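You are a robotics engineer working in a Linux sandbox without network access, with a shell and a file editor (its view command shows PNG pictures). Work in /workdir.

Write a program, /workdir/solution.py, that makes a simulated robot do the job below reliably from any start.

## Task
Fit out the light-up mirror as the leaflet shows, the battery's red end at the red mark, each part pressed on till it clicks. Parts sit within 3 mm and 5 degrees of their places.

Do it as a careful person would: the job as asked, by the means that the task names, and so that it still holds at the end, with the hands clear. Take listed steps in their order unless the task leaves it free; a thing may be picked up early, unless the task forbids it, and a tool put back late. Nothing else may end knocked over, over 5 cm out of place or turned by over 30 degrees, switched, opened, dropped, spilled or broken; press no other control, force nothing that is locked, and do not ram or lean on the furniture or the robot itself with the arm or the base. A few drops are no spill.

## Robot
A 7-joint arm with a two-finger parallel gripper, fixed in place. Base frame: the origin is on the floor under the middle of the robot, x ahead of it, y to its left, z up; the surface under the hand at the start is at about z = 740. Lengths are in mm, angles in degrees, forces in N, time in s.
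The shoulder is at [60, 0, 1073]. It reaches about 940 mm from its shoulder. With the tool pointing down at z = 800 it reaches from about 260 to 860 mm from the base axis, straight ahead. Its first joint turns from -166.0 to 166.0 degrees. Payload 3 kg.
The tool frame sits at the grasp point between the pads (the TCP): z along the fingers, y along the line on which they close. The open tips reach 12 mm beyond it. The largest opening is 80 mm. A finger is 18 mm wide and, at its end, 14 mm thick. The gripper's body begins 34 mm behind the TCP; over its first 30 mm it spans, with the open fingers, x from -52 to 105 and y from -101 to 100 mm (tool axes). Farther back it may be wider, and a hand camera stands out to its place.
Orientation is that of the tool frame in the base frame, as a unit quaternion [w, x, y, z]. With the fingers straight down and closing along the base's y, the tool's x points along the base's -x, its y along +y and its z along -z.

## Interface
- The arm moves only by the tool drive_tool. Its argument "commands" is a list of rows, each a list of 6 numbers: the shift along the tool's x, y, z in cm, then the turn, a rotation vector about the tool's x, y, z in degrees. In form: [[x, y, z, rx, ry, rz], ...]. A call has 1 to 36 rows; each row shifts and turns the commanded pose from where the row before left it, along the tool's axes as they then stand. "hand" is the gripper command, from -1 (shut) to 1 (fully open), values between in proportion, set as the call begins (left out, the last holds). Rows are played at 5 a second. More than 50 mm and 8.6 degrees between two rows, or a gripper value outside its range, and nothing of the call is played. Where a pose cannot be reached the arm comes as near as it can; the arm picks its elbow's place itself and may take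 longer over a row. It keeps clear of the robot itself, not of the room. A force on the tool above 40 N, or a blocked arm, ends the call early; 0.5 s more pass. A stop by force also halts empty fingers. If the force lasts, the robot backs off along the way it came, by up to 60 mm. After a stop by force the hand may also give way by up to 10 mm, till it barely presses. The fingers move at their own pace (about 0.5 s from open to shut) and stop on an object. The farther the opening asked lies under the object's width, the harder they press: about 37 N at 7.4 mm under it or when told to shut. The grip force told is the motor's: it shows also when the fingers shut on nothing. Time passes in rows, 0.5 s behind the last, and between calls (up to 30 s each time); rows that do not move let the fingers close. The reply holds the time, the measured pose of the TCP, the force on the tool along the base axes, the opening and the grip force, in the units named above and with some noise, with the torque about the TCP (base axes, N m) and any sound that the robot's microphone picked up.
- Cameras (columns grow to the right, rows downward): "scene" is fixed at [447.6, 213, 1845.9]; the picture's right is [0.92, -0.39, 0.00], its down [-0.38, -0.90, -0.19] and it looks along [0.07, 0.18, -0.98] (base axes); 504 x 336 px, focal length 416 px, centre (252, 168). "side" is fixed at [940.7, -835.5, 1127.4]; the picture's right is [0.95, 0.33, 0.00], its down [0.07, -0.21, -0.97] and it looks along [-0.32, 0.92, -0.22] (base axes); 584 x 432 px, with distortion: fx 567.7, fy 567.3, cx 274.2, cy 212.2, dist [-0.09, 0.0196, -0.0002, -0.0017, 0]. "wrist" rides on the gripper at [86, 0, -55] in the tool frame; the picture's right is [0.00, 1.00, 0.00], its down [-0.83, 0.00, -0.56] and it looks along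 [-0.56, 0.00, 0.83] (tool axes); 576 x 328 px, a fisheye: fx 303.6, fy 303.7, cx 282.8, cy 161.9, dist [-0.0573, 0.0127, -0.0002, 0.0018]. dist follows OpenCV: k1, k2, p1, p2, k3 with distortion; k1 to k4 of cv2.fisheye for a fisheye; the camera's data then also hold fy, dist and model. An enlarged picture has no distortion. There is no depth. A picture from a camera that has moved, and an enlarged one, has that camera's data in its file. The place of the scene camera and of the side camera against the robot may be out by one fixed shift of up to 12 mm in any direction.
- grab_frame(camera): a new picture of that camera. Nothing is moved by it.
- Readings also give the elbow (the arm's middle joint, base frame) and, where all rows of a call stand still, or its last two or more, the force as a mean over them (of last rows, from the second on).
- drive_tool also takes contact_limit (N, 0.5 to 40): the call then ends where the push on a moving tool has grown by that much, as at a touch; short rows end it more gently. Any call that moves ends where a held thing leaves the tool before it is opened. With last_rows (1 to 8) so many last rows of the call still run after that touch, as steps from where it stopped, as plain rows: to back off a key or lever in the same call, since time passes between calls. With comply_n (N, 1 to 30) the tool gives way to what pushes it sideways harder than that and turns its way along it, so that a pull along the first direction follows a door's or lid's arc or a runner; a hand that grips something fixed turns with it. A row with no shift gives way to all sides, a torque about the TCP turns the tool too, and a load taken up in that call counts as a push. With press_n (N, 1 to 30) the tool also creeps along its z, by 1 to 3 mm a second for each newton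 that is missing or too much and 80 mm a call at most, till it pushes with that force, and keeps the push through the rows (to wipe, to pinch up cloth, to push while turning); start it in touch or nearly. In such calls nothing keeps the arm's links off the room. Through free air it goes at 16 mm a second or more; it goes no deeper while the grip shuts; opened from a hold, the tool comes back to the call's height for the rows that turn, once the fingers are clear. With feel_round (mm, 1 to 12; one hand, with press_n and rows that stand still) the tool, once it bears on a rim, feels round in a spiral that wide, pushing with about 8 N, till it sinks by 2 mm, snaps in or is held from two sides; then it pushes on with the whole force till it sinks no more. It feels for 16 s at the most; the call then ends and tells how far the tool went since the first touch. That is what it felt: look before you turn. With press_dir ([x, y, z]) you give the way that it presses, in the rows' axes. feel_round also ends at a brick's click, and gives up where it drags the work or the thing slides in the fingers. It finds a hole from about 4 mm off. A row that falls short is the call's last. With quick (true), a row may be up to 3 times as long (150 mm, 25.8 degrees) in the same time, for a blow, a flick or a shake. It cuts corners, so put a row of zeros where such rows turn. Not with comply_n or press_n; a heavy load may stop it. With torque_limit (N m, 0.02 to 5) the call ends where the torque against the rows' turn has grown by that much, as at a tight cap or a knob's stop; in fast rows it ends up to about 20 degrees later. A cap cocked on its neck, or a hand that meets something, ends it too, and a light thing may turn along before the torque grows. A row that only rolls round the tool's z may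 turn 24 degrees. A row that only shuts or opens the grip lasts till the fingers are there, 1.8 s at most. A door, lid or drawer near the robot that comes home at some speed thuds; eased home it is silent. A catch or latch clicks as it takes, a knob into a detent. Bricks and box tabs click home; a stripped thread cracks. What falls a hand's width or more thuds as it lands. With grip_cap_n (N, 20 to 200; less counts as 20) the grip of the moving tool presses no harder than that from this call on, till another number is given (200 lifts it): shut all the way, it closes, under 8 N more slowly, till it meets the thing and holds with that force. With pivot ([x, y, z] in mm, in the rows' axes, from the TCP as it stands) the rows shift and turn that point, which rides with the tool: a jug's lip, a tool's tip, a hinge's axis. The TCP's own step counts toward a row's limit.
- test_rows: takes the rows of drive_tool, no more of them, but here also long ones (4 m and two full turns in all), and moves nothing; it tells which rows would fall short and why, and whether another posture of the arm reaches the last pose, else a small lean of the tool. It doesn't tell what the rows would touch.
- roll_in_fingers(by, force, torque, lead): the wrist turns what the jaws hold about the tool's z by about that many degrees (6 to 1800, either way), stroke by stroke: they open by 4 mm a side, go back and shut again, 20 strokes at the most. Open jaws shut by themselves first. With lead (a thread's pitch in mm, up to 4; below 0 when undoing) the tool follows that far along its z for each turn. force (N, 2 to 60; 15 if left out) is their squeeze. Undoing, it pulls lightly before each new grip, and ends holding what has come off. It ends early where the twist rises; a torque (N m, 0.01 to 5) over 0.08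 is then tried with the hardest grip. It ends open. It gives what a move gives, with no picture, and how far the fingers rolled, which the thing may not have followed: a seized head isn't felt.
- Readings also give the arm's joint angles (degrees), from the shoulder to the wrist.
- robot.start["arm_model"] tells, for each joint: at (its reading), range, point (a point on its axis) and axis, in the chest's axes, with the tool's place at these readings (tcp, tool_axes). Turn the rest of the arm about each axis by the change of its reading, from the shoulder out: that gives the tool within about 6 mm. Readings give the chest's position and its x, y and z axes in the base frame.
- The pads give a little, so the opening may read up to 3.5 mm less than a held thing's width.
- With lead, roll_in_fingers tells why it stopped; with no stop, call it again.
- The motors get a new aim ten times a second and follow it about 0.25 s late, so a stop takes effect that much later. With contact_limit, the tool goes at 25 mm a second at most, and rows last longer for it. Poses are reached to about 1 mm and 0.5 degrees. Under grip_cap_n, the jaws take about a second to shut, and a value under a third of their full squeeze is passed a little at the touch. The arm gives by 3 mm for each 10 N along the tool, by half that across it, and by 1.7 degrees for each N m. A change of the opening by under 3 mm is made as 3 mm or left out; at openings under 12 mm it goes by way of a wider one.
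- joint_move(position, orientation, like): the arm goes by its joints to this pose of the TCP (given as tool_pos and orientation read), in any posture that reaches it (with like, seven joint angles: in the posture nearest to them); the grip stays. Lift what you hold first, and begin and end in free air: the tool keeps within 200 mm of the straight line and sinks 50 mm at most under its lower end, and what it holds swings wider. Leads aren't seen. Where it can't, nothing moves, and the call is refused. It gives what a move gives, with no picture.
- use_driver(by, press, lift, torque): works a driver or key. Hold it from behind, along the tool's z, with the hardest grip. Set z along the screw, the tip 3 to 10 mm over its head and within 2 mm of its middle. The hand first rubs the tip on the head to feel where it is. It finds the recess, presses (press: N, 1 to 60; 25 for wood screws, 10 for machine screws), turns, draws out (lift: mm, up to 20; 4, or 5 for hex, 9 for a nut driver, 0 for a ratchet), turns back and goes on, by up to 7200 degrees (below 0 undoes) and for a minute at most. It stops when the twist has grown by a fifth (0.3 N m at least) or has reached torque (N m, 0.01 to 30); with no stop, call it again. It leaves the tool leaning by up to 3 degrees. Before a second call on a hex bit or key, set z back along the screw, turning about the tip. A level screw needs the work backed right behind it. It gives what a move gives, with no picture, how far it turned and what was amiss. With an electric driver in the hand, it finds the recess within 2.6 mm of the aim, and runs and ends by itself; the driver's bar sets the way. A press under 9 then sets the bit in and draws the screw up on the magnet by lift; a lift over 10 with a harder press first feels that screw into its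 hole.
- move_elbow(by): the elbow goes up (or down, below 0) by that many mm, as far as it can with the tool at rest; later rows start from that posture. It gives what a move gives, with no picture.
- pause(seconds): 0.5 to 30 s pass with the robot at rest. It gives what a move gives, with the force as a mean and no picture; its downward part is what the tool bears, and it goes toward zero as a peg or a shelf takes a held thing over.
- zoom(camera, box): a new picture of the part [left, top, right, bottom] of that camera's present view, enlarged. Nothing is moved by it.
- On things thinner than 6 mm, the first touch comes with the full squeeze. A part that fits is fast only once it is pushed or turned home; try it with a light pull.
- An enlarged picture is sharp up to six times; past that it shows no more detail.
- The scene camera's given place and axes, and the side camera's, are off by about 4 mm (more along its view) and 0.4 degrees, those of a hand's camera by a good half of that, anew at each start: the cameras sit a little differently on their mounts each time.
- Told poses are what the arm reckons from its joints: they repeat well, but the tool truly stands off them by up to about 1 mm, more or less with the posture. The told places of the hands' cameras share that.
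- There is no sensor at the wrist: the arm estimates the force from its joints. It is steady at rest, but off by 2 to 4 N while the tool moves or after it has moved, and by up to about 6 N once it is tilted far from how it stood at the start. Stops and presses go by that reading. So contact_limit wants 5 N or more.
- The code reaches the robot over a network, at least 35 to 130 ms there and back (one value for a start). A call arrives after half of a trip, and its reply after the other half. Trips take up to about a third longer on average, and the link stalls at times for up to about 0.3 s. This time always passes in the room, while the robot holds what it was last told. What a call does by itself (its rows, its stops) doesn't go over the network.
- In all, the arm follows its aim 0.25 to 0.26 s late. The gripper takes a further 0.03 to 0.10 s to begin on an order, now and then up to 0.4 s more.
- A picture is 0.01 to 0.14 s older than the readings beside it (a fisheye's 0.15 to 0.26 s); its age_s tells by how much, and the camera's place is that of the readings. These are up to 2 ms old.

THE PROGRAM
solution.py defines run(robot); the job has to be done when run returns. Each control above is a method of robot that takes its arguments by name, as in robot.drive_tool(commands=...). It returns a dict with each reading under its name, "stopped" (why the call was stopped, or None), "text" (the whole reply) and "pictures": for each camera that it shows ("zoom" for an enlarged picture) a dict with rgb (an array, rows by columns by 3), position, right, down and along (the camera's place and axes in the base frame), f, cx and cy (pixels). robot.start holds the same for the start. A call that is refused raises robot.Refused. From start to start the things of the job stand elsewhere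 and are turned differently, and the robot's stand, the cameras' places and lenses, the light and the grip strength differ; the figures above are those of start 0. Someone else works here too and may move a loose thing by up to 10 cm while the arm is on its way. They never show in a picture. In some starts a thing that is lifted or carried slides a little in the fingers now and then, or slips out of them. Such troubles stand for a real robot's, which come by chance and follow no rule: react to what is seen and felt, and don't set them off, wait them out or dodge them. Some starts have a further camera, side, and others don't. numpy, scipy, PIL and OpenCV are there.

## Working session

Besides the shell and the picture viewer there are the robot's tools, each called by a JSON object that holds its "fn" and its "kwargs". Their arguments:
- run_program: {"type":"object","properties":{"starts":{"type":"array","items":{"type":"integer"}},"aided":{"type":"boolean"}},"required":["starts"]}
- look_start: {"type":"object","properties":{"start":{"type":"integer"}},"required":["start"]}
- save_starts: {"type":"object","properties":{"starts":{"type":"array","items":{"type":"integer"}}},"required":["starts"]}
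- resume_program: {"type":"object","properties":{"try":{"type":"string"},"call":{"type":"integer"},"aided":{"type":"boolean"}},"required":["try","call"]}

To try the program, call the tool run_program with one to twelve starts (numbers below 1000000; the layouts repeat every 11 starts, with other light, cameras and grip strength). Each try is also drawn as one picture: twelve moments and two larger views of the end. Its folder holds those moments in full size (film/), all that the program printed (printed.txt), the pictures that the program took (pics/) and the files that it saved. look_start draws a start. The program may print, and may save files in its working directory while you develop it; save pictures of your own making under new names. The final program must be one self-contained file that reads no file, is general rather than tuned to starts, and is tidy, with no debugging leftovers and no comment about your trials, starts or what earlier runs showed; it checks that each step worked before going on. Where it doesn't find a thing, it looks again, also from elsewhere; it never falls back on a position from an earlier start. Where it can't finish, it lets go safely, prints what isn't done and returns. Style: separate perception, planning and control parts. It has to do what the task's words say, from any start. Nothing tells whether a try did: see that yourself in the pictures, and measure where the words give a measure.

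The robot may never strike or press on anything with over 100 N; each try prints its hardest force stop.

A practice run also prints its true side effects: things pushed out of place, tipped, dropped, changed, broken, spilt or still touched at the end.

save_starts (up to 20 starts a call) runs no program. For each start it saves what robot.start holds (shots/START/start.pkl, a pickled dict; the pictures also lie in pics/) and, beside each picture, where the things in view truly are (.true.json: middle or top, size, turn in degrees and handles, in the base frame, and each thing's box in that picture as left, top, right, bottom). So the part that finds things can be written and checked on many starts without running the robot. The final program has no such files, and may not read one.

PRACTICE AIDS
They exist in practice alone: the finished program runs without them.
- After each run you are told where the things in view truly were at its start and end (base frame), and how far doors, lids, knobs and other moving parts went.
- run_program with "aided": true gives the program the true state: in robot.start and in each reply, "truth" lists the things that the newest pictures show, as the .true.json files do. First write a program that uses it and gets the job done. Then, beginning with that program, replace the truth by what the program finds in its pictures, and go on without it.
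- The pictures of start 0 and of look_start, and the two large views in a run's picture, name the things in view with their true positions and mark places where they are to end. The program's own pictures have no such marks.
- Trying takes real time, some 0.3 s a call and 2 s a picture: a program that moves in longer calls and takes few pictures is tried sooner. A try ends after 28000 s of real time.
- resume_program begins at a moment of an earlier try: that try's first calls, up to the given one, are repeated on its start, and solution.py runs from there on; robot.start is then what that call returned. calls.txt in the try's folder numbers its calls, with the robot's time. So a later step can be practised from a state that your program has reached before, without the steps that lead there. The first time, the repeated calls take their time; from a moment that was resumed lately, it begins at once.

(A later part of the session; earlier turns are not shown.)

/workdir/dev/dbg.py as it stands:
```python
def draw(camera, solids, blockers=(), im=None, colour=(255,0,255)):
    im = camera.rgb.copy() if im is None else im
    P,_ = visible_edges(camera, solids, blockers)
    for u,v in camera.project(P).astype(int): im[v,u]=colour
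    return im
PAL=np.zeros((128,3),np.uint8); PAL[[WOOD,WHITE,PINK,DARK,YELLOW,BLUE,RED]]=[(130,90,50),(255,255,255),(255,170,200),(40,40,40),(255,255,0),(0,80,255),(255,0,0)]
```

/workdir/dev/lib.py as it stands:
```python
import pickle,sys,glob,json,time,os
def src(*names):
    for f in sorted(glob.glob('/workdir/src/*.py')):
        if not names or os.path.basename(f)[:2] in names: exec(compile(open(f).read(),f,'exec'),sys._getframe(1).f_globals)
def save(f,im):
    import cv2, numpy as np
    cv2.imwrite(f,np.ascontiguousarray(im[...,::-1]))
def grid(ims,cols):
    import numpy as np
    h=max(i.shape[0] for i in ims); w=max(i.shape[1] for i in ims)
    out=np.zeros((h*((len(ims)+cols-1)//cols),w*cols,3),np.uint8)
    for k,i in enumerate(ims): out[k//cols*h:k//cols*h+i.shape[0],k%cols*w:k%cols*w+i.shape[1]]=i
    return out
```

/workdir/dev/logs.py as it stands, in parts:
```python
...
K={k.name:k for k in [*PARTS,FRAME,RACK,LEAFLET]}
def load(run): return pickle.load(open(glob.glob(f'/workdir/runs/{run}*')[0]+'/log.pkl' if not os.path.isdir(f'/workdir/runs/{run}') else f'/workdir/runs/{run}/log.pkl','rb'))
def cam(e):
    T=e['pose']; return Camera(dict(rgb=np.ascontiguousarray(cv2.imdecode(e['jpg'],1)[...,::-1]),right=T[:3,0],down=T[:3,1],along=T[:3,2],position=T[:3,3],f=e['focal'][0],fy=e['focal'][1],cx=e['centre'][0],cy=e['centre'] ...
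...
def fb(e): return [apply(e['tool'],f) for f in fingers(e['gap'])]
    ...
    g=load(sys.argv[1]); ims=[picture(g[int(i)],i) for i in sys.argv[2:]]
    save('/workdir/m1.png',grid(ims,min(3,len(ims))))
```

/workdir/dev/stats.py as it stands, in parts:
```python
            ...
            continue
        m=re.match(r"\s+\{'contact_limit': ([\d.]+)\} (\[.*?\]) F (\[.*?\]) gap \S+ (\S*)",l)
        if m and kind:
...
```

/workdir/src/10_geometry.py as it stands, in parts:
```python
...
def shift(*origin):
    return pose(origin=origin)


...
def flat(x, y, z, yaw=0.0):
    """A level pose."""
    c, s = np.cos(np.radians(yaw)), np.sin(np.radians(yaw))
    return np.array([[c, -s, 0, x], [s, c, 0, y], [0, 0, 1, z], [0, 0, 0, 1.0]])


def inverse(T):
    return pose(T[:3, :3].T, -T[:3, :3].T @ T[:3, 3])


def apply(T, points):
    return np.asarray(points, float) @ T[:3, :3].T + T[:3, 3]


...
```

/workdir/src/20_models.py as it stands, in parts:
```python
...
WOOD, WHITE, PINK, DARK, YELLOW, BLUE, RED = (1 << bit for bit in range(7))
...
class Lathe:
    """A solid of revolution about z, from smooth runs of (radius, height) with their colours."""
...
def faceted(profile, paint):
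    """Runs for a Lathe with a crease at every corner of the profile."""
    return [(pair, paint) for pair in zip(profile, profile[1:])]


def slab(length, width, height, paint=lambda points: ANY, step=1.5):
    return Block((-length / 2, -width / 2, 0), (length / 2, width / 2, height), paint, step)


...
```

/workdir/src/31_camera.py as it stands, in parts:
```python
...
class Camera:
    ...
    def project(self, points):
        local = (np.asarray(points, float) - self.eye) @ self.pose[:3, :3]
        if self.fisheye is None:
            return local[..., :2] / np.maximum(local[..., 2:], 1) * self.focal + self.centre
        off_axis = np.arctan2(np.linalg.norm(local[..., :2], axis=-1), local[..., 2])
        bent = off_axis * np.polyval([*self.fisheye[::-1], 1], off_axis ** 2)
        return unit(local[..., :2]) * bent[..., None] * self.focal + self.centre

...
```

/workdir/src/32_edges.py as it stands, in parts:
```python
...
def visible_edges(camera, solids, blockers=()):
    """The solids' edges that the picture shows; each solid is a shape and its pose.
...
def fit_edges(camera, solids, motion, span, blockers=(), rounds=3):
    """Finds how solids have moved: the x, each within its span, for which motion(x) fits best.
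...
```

```bash
cd /workdir && for i in 1 2 3 4 5; do echo == $i; sed -n '/pick battery/,$p' runs/021_start$i/printed.txt | grep -v '^ *$' | grep -v "limit': 8" | cut -c1-125 | sed "s/{'contact_limit': //; s/ F \[.*\] gap/ gap/" | grep -v examine | grep -v '^   gap'; done | head -150
```

```text
== 1
t1178 pick battery [766.0, 314.0] pitch -0 gap 41 cost 0.7 -> (0, -100, 17.0)
  #73 frame [0.0, -1.1, 1.9] [0.0, 0.0, -0.2] q0.75
  #74 held [-1.4, 0.0, -0.8] [-0.0, 0.0, -0.0] q0.87
     7} [0.0, 0.1, 6.0] gap 27.4  stop
     15} [-0.8, 0.2, 3.7] gap 27.4  stop
     30} [-0.5, 0.4, -2.2] gap 27.4 snap 
t1232 pick cover [667.0, 148.0] pitch -15 gap 48 cost 1.7 -> (0, -100, 26.0)
  #76 frame [-0.7, 0.7, -0.3] [0.0, 0.0, -0.3] q0.78
  #77 held [-2.0, -0.1, -1.6] [-0.0, 0.0, -0.0] q0.95
     7} [-0.6, 0.2, 0.6] gap 35.0  stop
     30} [-1.1, 0.2, -0.6] gap 35.0 snap stop
t1273 pick button [797.0, -17.0] pitch -0 gap 31 cost 0.3 -> (-105, -100, 26.0)
  #79 frame [1.2, -0.5, 0.3] [0.0, 0.0, 0.0] q0.81
  #80 held [-2.6, -0.2, -1.6] [0.0, -0.0, -0.0] q0.78
  #81 frame [1.1, -0.5, 0.4] [0.0, 0.0, -0.2] q0.79
  #82 held [-0.1, -0.1, -0.1] [0.0, -0.0, -0.0] q0.78
     7} [0.3, -0.5, 7.7] gap 16.7  stop
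     15} [-0.7, 0.3, -0.1] gap 16.7  
     30} [0.1, 0.7, -4.6] gap 16.3 snap 
t1324 pick knob [564.0, 115.0] pitch -15 gap 37 cost 0.9 -> (105, -100, 26.0)
  #84 frame [0.1, 1.3, 0.3] [0.0, 0.0, -0.6] q0.67
  #85 held [-2.6, -0.6, -2.7] [-0.0, 0.0, -0.0] q0.66
  #86 frame [0.2, 0.4, 0.7] [0.0, 0.0, 0.2] q0.68
  #87 held [-0.2, -0.5, -0.0] [0.0, -4.6, -0.0] q0.72
     7} [-0.9, 0.3, 2.1] gap 22.8  stop
     30} [-2.2, 0.2, -4.7] gap 22.8 snap 
END fitted 20 sim 1377 real 1652 cpu 109
== 2
t1112 pick battery [719.0, 460.0] pitch 15 gap 41 cost 0.5 -> (0, -100, 17.0)
  #68 frame [-1.6, -1.1, -1.2] [0.0, 0.0, -0.2] q0.85
  #69 held [-0.4, -0.1, -2.5] [-0.0, -0.0, -0.0] q1.00
     7} [-0.7, 0.2, 10.6] gap 27.1  stop
     15} [-0.2, 0.3, 9.9] gap 27.1  stop
  #70 frame [-1.1, -1.3, -1.1] [0.0, 0.0, -0.1] q0.85
  #71 held [-0.6, -0.2, -2.6] [0.0, -0.0, 0.0] q1.00
  #72 frame [-1.3, -1.3, -1.1] [0.0, 0.0, -0.1] q0.87
  #73 held [0.0, -0.2, -0.0] [0.0, 0.0, 0.0] q1.00
     7} [-0.7, 0.4, 8.7] gap 27.1  stop
     15} [-0.7, -0.1, 5.7] gap 27.1  stop
  #74 frame [-1.3, -1.3, -1.2] [0.0, 0.0, -0.1] q0.88
  #75 held [-0.0, 0.1, -0.0] [0.0, -0.0, 0.0] q1.00
     7} [-0.2, 0.3, 9.8] gap 27.1  stop
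     15} [-0.3, 0.5, 5.5] gap 27.1  
  #76 frame [-1.0, -1.4, -0.9] [0.0, 0.0, -0.1] q0.83
  #77 held [0.0, -0.2, 0.0] [-0.0, -0.0, -0.0] q1.00
     7} [-0.6, 0.1, 7.9] gap 27.1  stop
     15} [-1.2, 0.4, 2.1] gap 27.1 snap stop
     30} [-1.3, 0.4, 1.2] gap 27.1  stop
t1200 pick cover [616.0, 261.0] pitch -0 gap 48 cost 1.3 -> (0, -100, 26.0)
  #79 frame [-1.2, -1.0, -0.8] [0.0, 0.0, -0.4] q0.73
  #80 held [-1.2, 0.2, -0.4] [0.0, 0.0, -0.0] q0.86
     7} [-0.5, -0.0, 1.8] gap 34.6  stop
     30} [-0.9, 0.4, 0.3] gap 34.6 snap stop
t1243 pick button [538.0, 159.0] pitch -15 gap 31 cost 0.7 -> (-105, -100, 26.0)
  #82 frame [0.1, -1.1, 0.1] [0.0, 0.0, 0.0] q0.83
  #83 held [-7.8, 0.2, -0.0] [0.0, 23.7, 0.1] q1.00
  #84 frame [0.2, 1.0, 0.2] [0.0, 0.0, 0.2] q0.80
  #85 held [-0.5, 0.3, -0.1] [-0.0, -0.0, -0.0] q0.92
     7} [-1.4, 0.1, 0.2] gap 16.8  
     30} [-1.9, 0.2, -2.6] gap 16.8 snap stop
t1298 pick knob [679.0, 180.0] pitch -0 gap 37 cost 0.3 -> (105, -100, 26.0)
  #87 frame [1.4, 0.1, -0.7] [0.0, 0.0, -0.3] q0.77
  #88 held [-1.7, 0.5, -2.0] [0.0, 0.0, -0.0] q0.67
     7} [-0.8, -0.0, 7.3] gap 22.9  stop
     15} [-0.9, 0.3, 0.9] gap 22.9  
     30} [-1.2, 0.6, -0.1] gap 22.9 snap stop
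END fitted 20 sim 1342 real 1634 cpu 83
== 3
t1154 pick battery [712.0, 298.0] pitch -30 gap 41 cost 2.1 -> (0, -100, 17.0)
  #74 frame [0.3, -0.0, 2.1] [0.0, 0.0, 0.5] q0.70
  #75 held [0.0, 0.3, -0.0] [0.0, -0.0, -0.0] q0.96
     7} [0.2, 0.7, 6.1] gap 27.3  stop
     15} [0.2, 1.4, -0.6] gap 27.3  stop
     30} [0.4, 1.2, -2.6] gap 27.3 snap stop
t1196 pick cover [713.0, 47.0] pitch -15 gap 75 cost 2.4 -> (0, -100, 26.0)
  #77 frame [0.3, -0.0, -1.1] [0.0, 0.0, 0.3] q0.89
  #78 held [-0.6, 0.7, -0.9] [0.0, -0.0, -0.0] q0.67
     7} [-0.2, 0.1, 1.5] gap 61.0  stop
     30} [-0.5, 0.1, -0.2] gap 61.0 snap stop
t1234 pick button [598.0, -3.0] pitch 15 gap 31 cost 2.8 -> (-105, -100, 26.0)
  #80 frame [0.5, 0.3, -0.3] [0.0, 0.0, 0.7] q0.75
  #81 held [1.8, 0.3, 0.6] [0.0, -30.3, -0.0] q0.91
  #82 frame [-0.6, 0.0, 0.0] [0.0, 0.0, 0.4] q0.73
  #83 held [0.1, 0.4, 0.2] [0.0, -0.0, -0.0] q0.97
     7} [-0.1, -0.1, 2.3] gap 17.0  stop
     30} [0.6, -0.5, 0.9] gap 17.0 snap stop
t1290 pick knob [655.0, 32.0] pitch 15 gap 37 cost 1.3 -> (105, -100, 26.0)
  #85 frame [1.0, 0.1, -0.1] [0.0, 0.0, 0.5] q0.77
  #86 held [1.1, 0.1, 0.2] [0.0, -29.7, -0.1] q0.80
  #87 frame [1.2, 0.0, 0.2] [0.0, 0.0, 0.5] q0.83
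  #88 held [0.2, 0.6, -0.1] [0.0, -0.0, 0.0] q0.77
     7} [-0.6, -0.0, 2.2] gap 22.4  stop
     30} [-0.9, -0.7, 0.7] gap 22.4 snap stop
END fitted 20 sim 1340 real 1650 cpu 104
== 4
t1248 pick battery [647.0, 373.0] pitch -15 gap 41 cost 1.0 -> (0, -100, 17.0)
  #75 frame [0.8, 0.0, -0.7] [0.0, 0.0, 0.3] q0.68
  #76 held [-1.1, -0.4, -0.3] [0.0, -0.0, 0.0] q0.84
     7} [-0.3, -0.1, 4.5] gap 27.2  stop
     15} [-0.2, -0.2, 0.4] gap 27.2 snap 
     30} [-0.2, -0.1, 0.6] gap 27.2  stop
t1296 pick cover [543.0, 147.0] pitch -30 gap 48 cost 2.0 -> (0, -100, 26.0)
  #78 frame [1.6, -0.4, -1.5] [0.0, 0.0, 0.7] q0.66
  #79 held [-0.7, -0.1, -0.2] [-0.0, 0.0, 0.0] q0.85
     7} [-1.0, 0.7, 2.6] gap 35.0  stop
     30} [-1.2, 0.6, 1.0] gap 35.0 snap stop
t1338 pick button [732.0, 364.0] pitch -0 gap 31 cost 1.2 -> (-105, -100, 26.0)
  #81 frame [-1.1, -0.6, -0.3] [0.0, 0.0, 0.3] q0.74
  #82 held [-2.3, -0.4, -0.9] [-0.0, -0.0, 0.0] q0.81
     7} [0.1, 0.1, 7.5] gap 16.8  stop
     15} [-0.5, -0.4, 1.5] gap 16.8  
     30} [-0.2, -0.1, -2.5] gap 16.5 snap stop
t1382 pick knob [594.0, -14.0] pitch 15 gap 37 cost 1.3 -> (105, -100, 26.0)
  #84 frame [1.7, -0.8, 0.4] [0.0, 0.0, 0.2] q0.88
  #85 held [0.2, -0.3, -0.0] [-0.0, -6.5, -0.1] q0.80
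     7} [0.3, 0.6, 10.2] gap 22.5  stop
     15} [0.8, 0.4, 9.1] gap 22.5  stop
  #86 frame [1.4, -0.8, 0.4] [0.0, 0.0, 0.1] q0.89
  #87 held [-0.9, -0.5, 0.2] [-0.0, -0.0, 0.0] q0.79
     7} [0.7, -0.2, 9.8] gap 22.5  stop
     15} [1.2, -0.3, 4.4] gap 22.5  stop
  #88 frame [1.4, -0.6, 0.5] [0.0, 0.0, 0.1] q0.89
  #89 held [-3.3, -0.2, 0.2] [-0.0, 13.4, -0.1] q0.72
  #90 frame [-0.9, 0.4, 0.3] [0.0, 0.0, 0.4] q0.77
  #91 held [-0.4, -0.3, -0.1] [-0.0, 0.0, -0.0] q0.73
     7} [0.9, 0.1, 10.3] gap 22.5  stop
     15} [1.4, 0.1, 10.2] gap 22.5  stop
  #92 frame [-0.8, 0.5, 0.2] [0.0, 0.0, 0.4] q0.79
  #93 held [-0.4, -0.1, -0.2] [-0.0, 0.0, -0.0] q0.76
     7} [-1.5, -0.2, -0.2] gap 22.5  
     30} [-1.4, -0.3, -2.7] gap 22.2 snap stop
END fitted 20 sim 1467 real 1809 cpu 120
== 5
t1173 pick battery [725.0, 359.0] pitch -0 gap 67 cost 0.7 -> (0, -100, 17.0)
  #71 frame [1.7, -0.4, 1.8] [0.0, 0.0, 0.1] q0.83
  #72 held [-1.9, -0.7, -0.6] [0.0, 0.0, 0.0] q0.74
     7} [0.0, 1.1, 6.4] gap 53.2  stop
     15} [-2.5, -0.0, 4.6] gap 53.2  stop
  #73 frame [2.0, 0.2, 1.8] [0.0, 0.0, 0.0] q0.82
  #74 held [-2.2, -1.0, -0.7] [-0.0, -0.0, -0.0] q0.74
     7} [0.8, 1.4, 6.2] gap 53.2  stop
     15} [0.7, 1.5, 6.0] gap 53.2  stop
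  #75 frame [0.0, -0.1, 1.9] [0.0, 0.0, 0.0] q0.83
  #76 held [-2.1, 0.5, -0.5] [0.0, -0.0, -0.0] q0.84
     7} [1.2, 0.3, 6.0] gap 53.2  stop
     15} [0.8, 1.2, 5.9] gap 53.2  stop
  #77 frame [-0.1, -0.1, 1.8] [0.0, 0.0, 0.0] q0.83
  #78 held [-2.2, -1.1, -0.6] [-0.0, 0.0, -0.0] q0.88
     7} [-1.8, 0.5, 4.8] gap 53.2  stop
```

```bash
cd /workdir/dev && cat > t14.py <<'E'
from logs import *
ims=[]
for a in sys.argv[1:]:
    run,i=a.split(':'); e=load(run)[int(i)]; c=cam(e); k=K[e['kind']]
    im=c.rgb.copy(); P=c.project(apply(e['found'],k.shape.hull)); m=(P.min(0)+P.max(0))/2; s=np.ptp(P,axis=0).max()*0.68
    f=480/(2*s); Mx=np.array([[f,0,-(m[0]-s)*f],[0,f,-(m[1]-s)*f]]); big=cv2.warpAffine(im,Mx,(480,480),flags=cv2.INTER_CUBIC)
    big=(255*(big/255.)**0.7).astype(np.uint8)
    for T,col in ((e['prior'],(255,0,255)),(e['found'],(0,255,0))):
        pts,_=visible_edges(c,[(k.shape,T)],fb(e))
        for u,v in (c.project(pts)-0.5)*f+Mx[:,2]: cv2.circle(big,(int(round(u)),int(round(v))),1,col,-1)
    cv2.putText(big,f"{a} {e['q']:.2f}",(5,20),0,.6,(255,0,255),2); ims.append(big)
save('/workdir/m1.png',grid(ims,min(3,len(ims))))
E
python t14.py 021_start1:80 021_start1:85 021_start2:83 021_start3:86 021_start2:69 021_start1:77 021_start1:78 021_start1:83 021_start1:75; python -c "
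import json,glob;d=json.load(open(glob.glob('/workdir/shots/0/pics/*scene.true.json')[0]));print(len(d['things']));[print(t) for t in d['things'][-6:]]"
```

```text
16
{'name': 'frosted globe', 'centre': [118.0, 519.0, 758.0], 'size': [39.0, 37.0, 45.0], 'yaw': -45.0, 'tilt': 85, 'foot_top_z': [738.0, 778.0], 'box': [80, 180, 98, 198]}
{'name': 'plug-in lamp', 'centre': [756.0, 383.0, 748.0], 'size': [16.0, 16.0, 28.0], 'yaw': -46.0, 'tilt': 90, 'foot_top_z': [740.0, 756.0], 'box': [323, 139, 334, 146]}
{'name': 'frosted globe', 'centre': [525.0, 593.0, 758.0], 'size': [39.0, 37.0, 45.0], 'yaw': 107.0, 'tilt': 85, 'foot_top_z': [738.0, 778.0], 'box': [210, 99, 228, 116]}
{'name': 'plug-in lamp', 'centre': [800.0, 0.0, 748.0], 'size': [16.0, 16.0, 28.0], 'yaw': -99.0, 'tilt': 90, 'foot_top_z': [740.0, 756.0], 'box': [404, 263, 412, 275]}
{'name': 'frosted globe', 'centre': [347.0, 595.0, 758.0], 'size': [39.0, 37.0, 45.0], 'yaw': -106.0, 'tilt': 85, 'foot_top_z': [738.0, 778.0], 'box': [151, 124, 169, 138]}
{'name': 'plug-in lamp', 'centre': [886.0, 214.0, 748.0], 'size': [16.0, 16.0, 28.0], 'yaw': 39.0, 'tilt': 90, 'foot_top_z': [740.0, 756.0], 'box': [395, 175, 403, 186]}
```

View /workdir/m1.png

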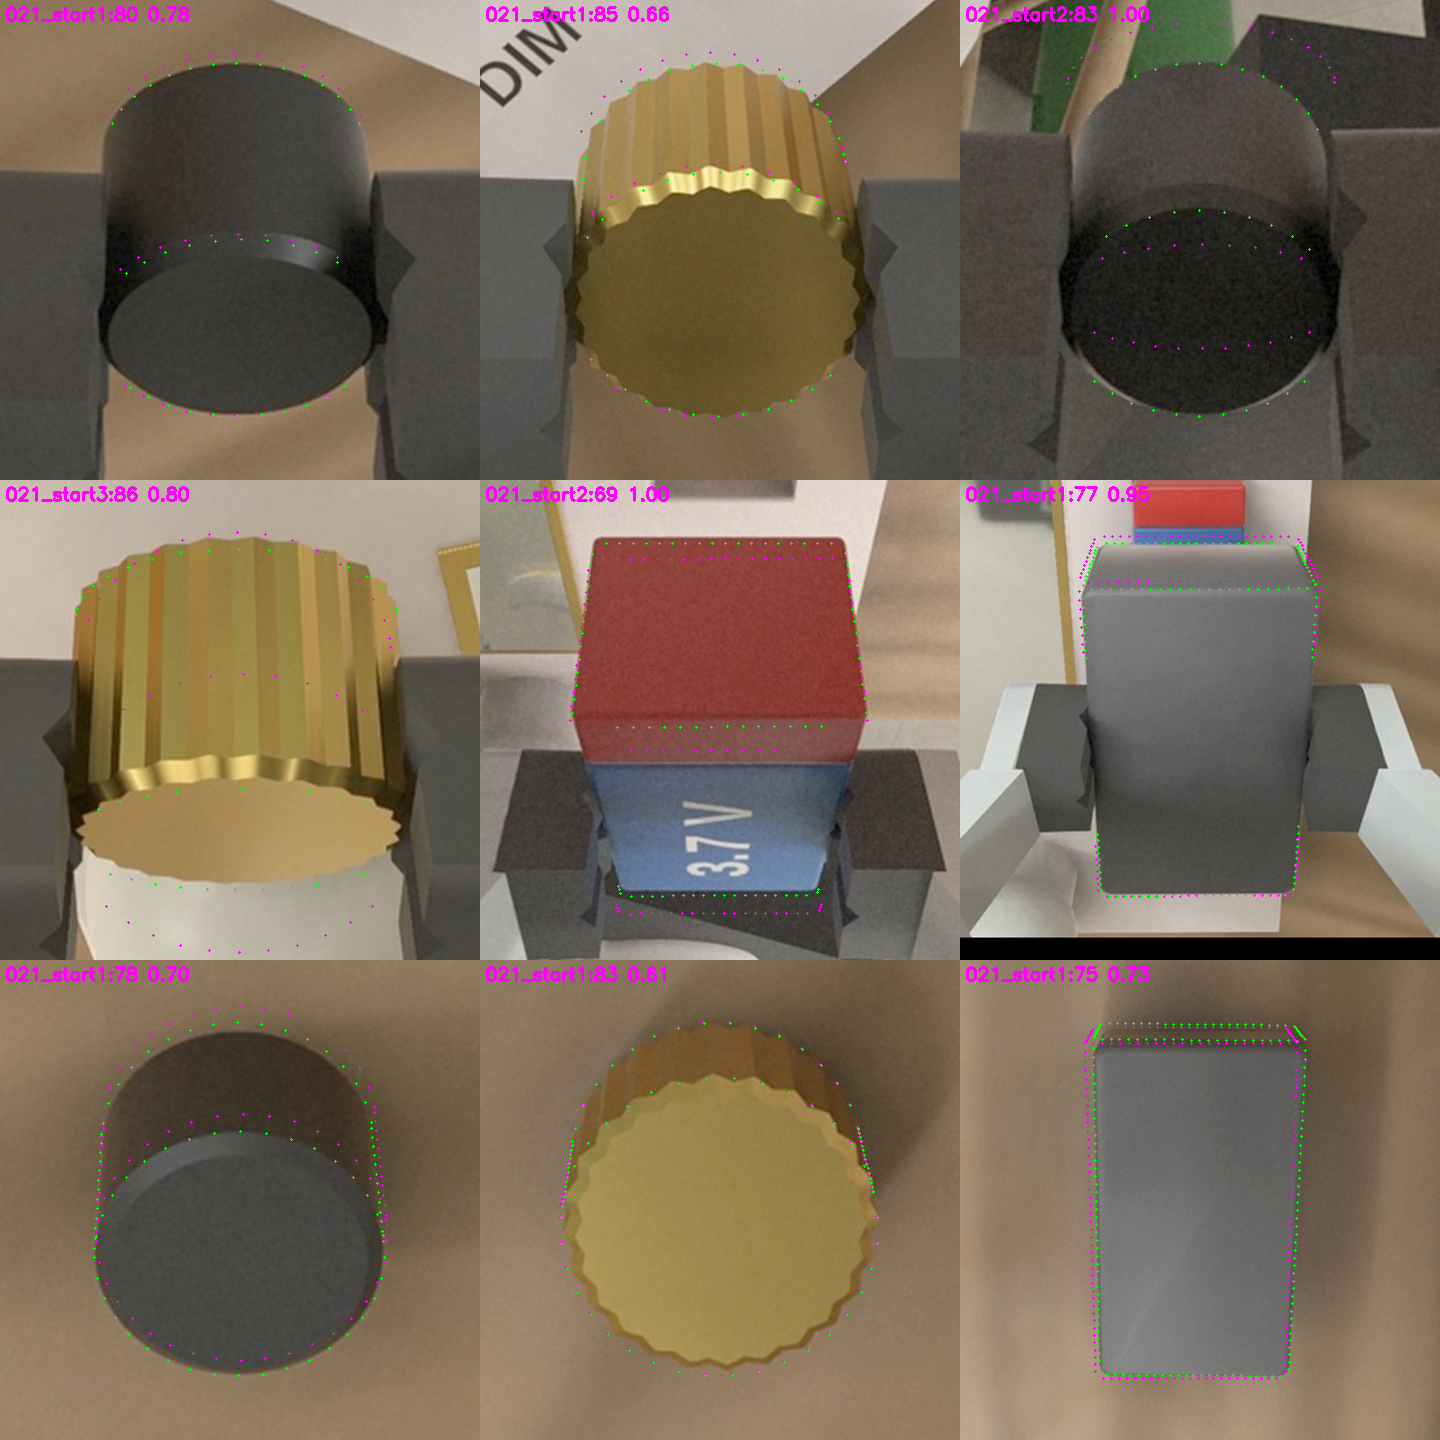

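```bash
cd /workdir/dev && cat > t15.py <<'E'
from logs import *
import itertools
runs=[load('021_start%d'%i) for i in range(6)]
def data(kind): return [(cam(e),e) for g in runs for e in g if e['tag']=='examine' and e['kind']==kind]
def score(shape,D,rnd):
    qs=[]
    for c,e in D:
        centre=shift(*e['found'][:3,3]); mo=lambda x: centre@flat(x[0],x[1],0,*x[2:])@inverse(centre)
        x,q=fit_edges(c,[(shape,e['found'])],mo,[1,1] if rnd else [1,1,1],fb(e),rounds=1); qs.append(q)
    return np.mean(qs)
for kind,R,H in (('button',(8.7,8.85,9),(13.7,14)),('knob',(11.5,11.7,11.85,12),(15.7,16))):
    D=data(kind); out=[]
    for r,h,cw,ch in itertools.product(R,H,(0.6,0.8,1.0,1.2),(0.6,1.0)):
        out.append((round(score(Lathe(*faceted([(0,0),(r,0),(r,h-ch),(r-cw,h),(0,h)],DARK)),D,True),3),r,h,cw,ch))
    print(kind,sorted(out)[::-1][:6])
for kind,Ls,Ws,Hs in (('cover',(60.8,61.2,61.6,62),(33.8,34.2,34.6,35),(17,17.5,18)),('battery',(52.5,53,53.5,54),(27.2,27.6,28),(21,21.5,22))):
    D=data(kind); out=[(round(score(slab(l,w,h),D,False),3),l,w,h) for l,w,h in itertools.product(Ls,Ws,Hs)]
    print(kind,sorted(out)[::-1][:6])
E
python t15.py
```

```text
button [(np.float64(0.845), 9, 14, 1.0, 1.0), (np.float64(0.824), 9, 14, 0.8, 1.0), (np.float64(0.823), 9, 13.7, 1.0, 1.0), (np.float64(0.821), 9, 14, 1.0, 0.6), (np.float64(0.811), 9, 13.7, 1.0, 0.6), (np.float64(0.803), 9, 13.7, 0.8, 1.0)]
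knob [(np.float64(0.768), 11.85, 16, 1.0, 1.0), (np.float64(0.756), 11.85, 16, 1.2, 1.0), (np.float64(0.742), 12, 15.7, 1.2, 1.0), (np.float64(0.737), 11.85, 15.7, 1.0, 1.0), (np.float64(0.733), 12, 16, 1.2, 1.0), (np.float64(0.732), 11.85, 15.7, 1.2, 1.0)]
cover [(np.float64(0.842), 60.8, 35, 17.5), (np.float64(0.834), 60.8, 35, 18), (np.float64(0.822), 60.8, 34.6, 17.5), (np.float64(0.819), 61.2, 35, 17.5), (np.float64(0.815), 60.8, 34.6, 18), (np.float64(0.811), 60.8, 34.6, 17)]
battery [(np.float64(0.957), 53.5, 27.6, 22), (np.float64(0.929), 53, 27.6, 22), (np.float64(0.919), 54, 27.6, 22), (np.float64(0.904), 54, 28, 21), (np.float64(0.895), 53.5, 28, 22), (np.float64(0.892), 54, 27.6, 21.5)]
```

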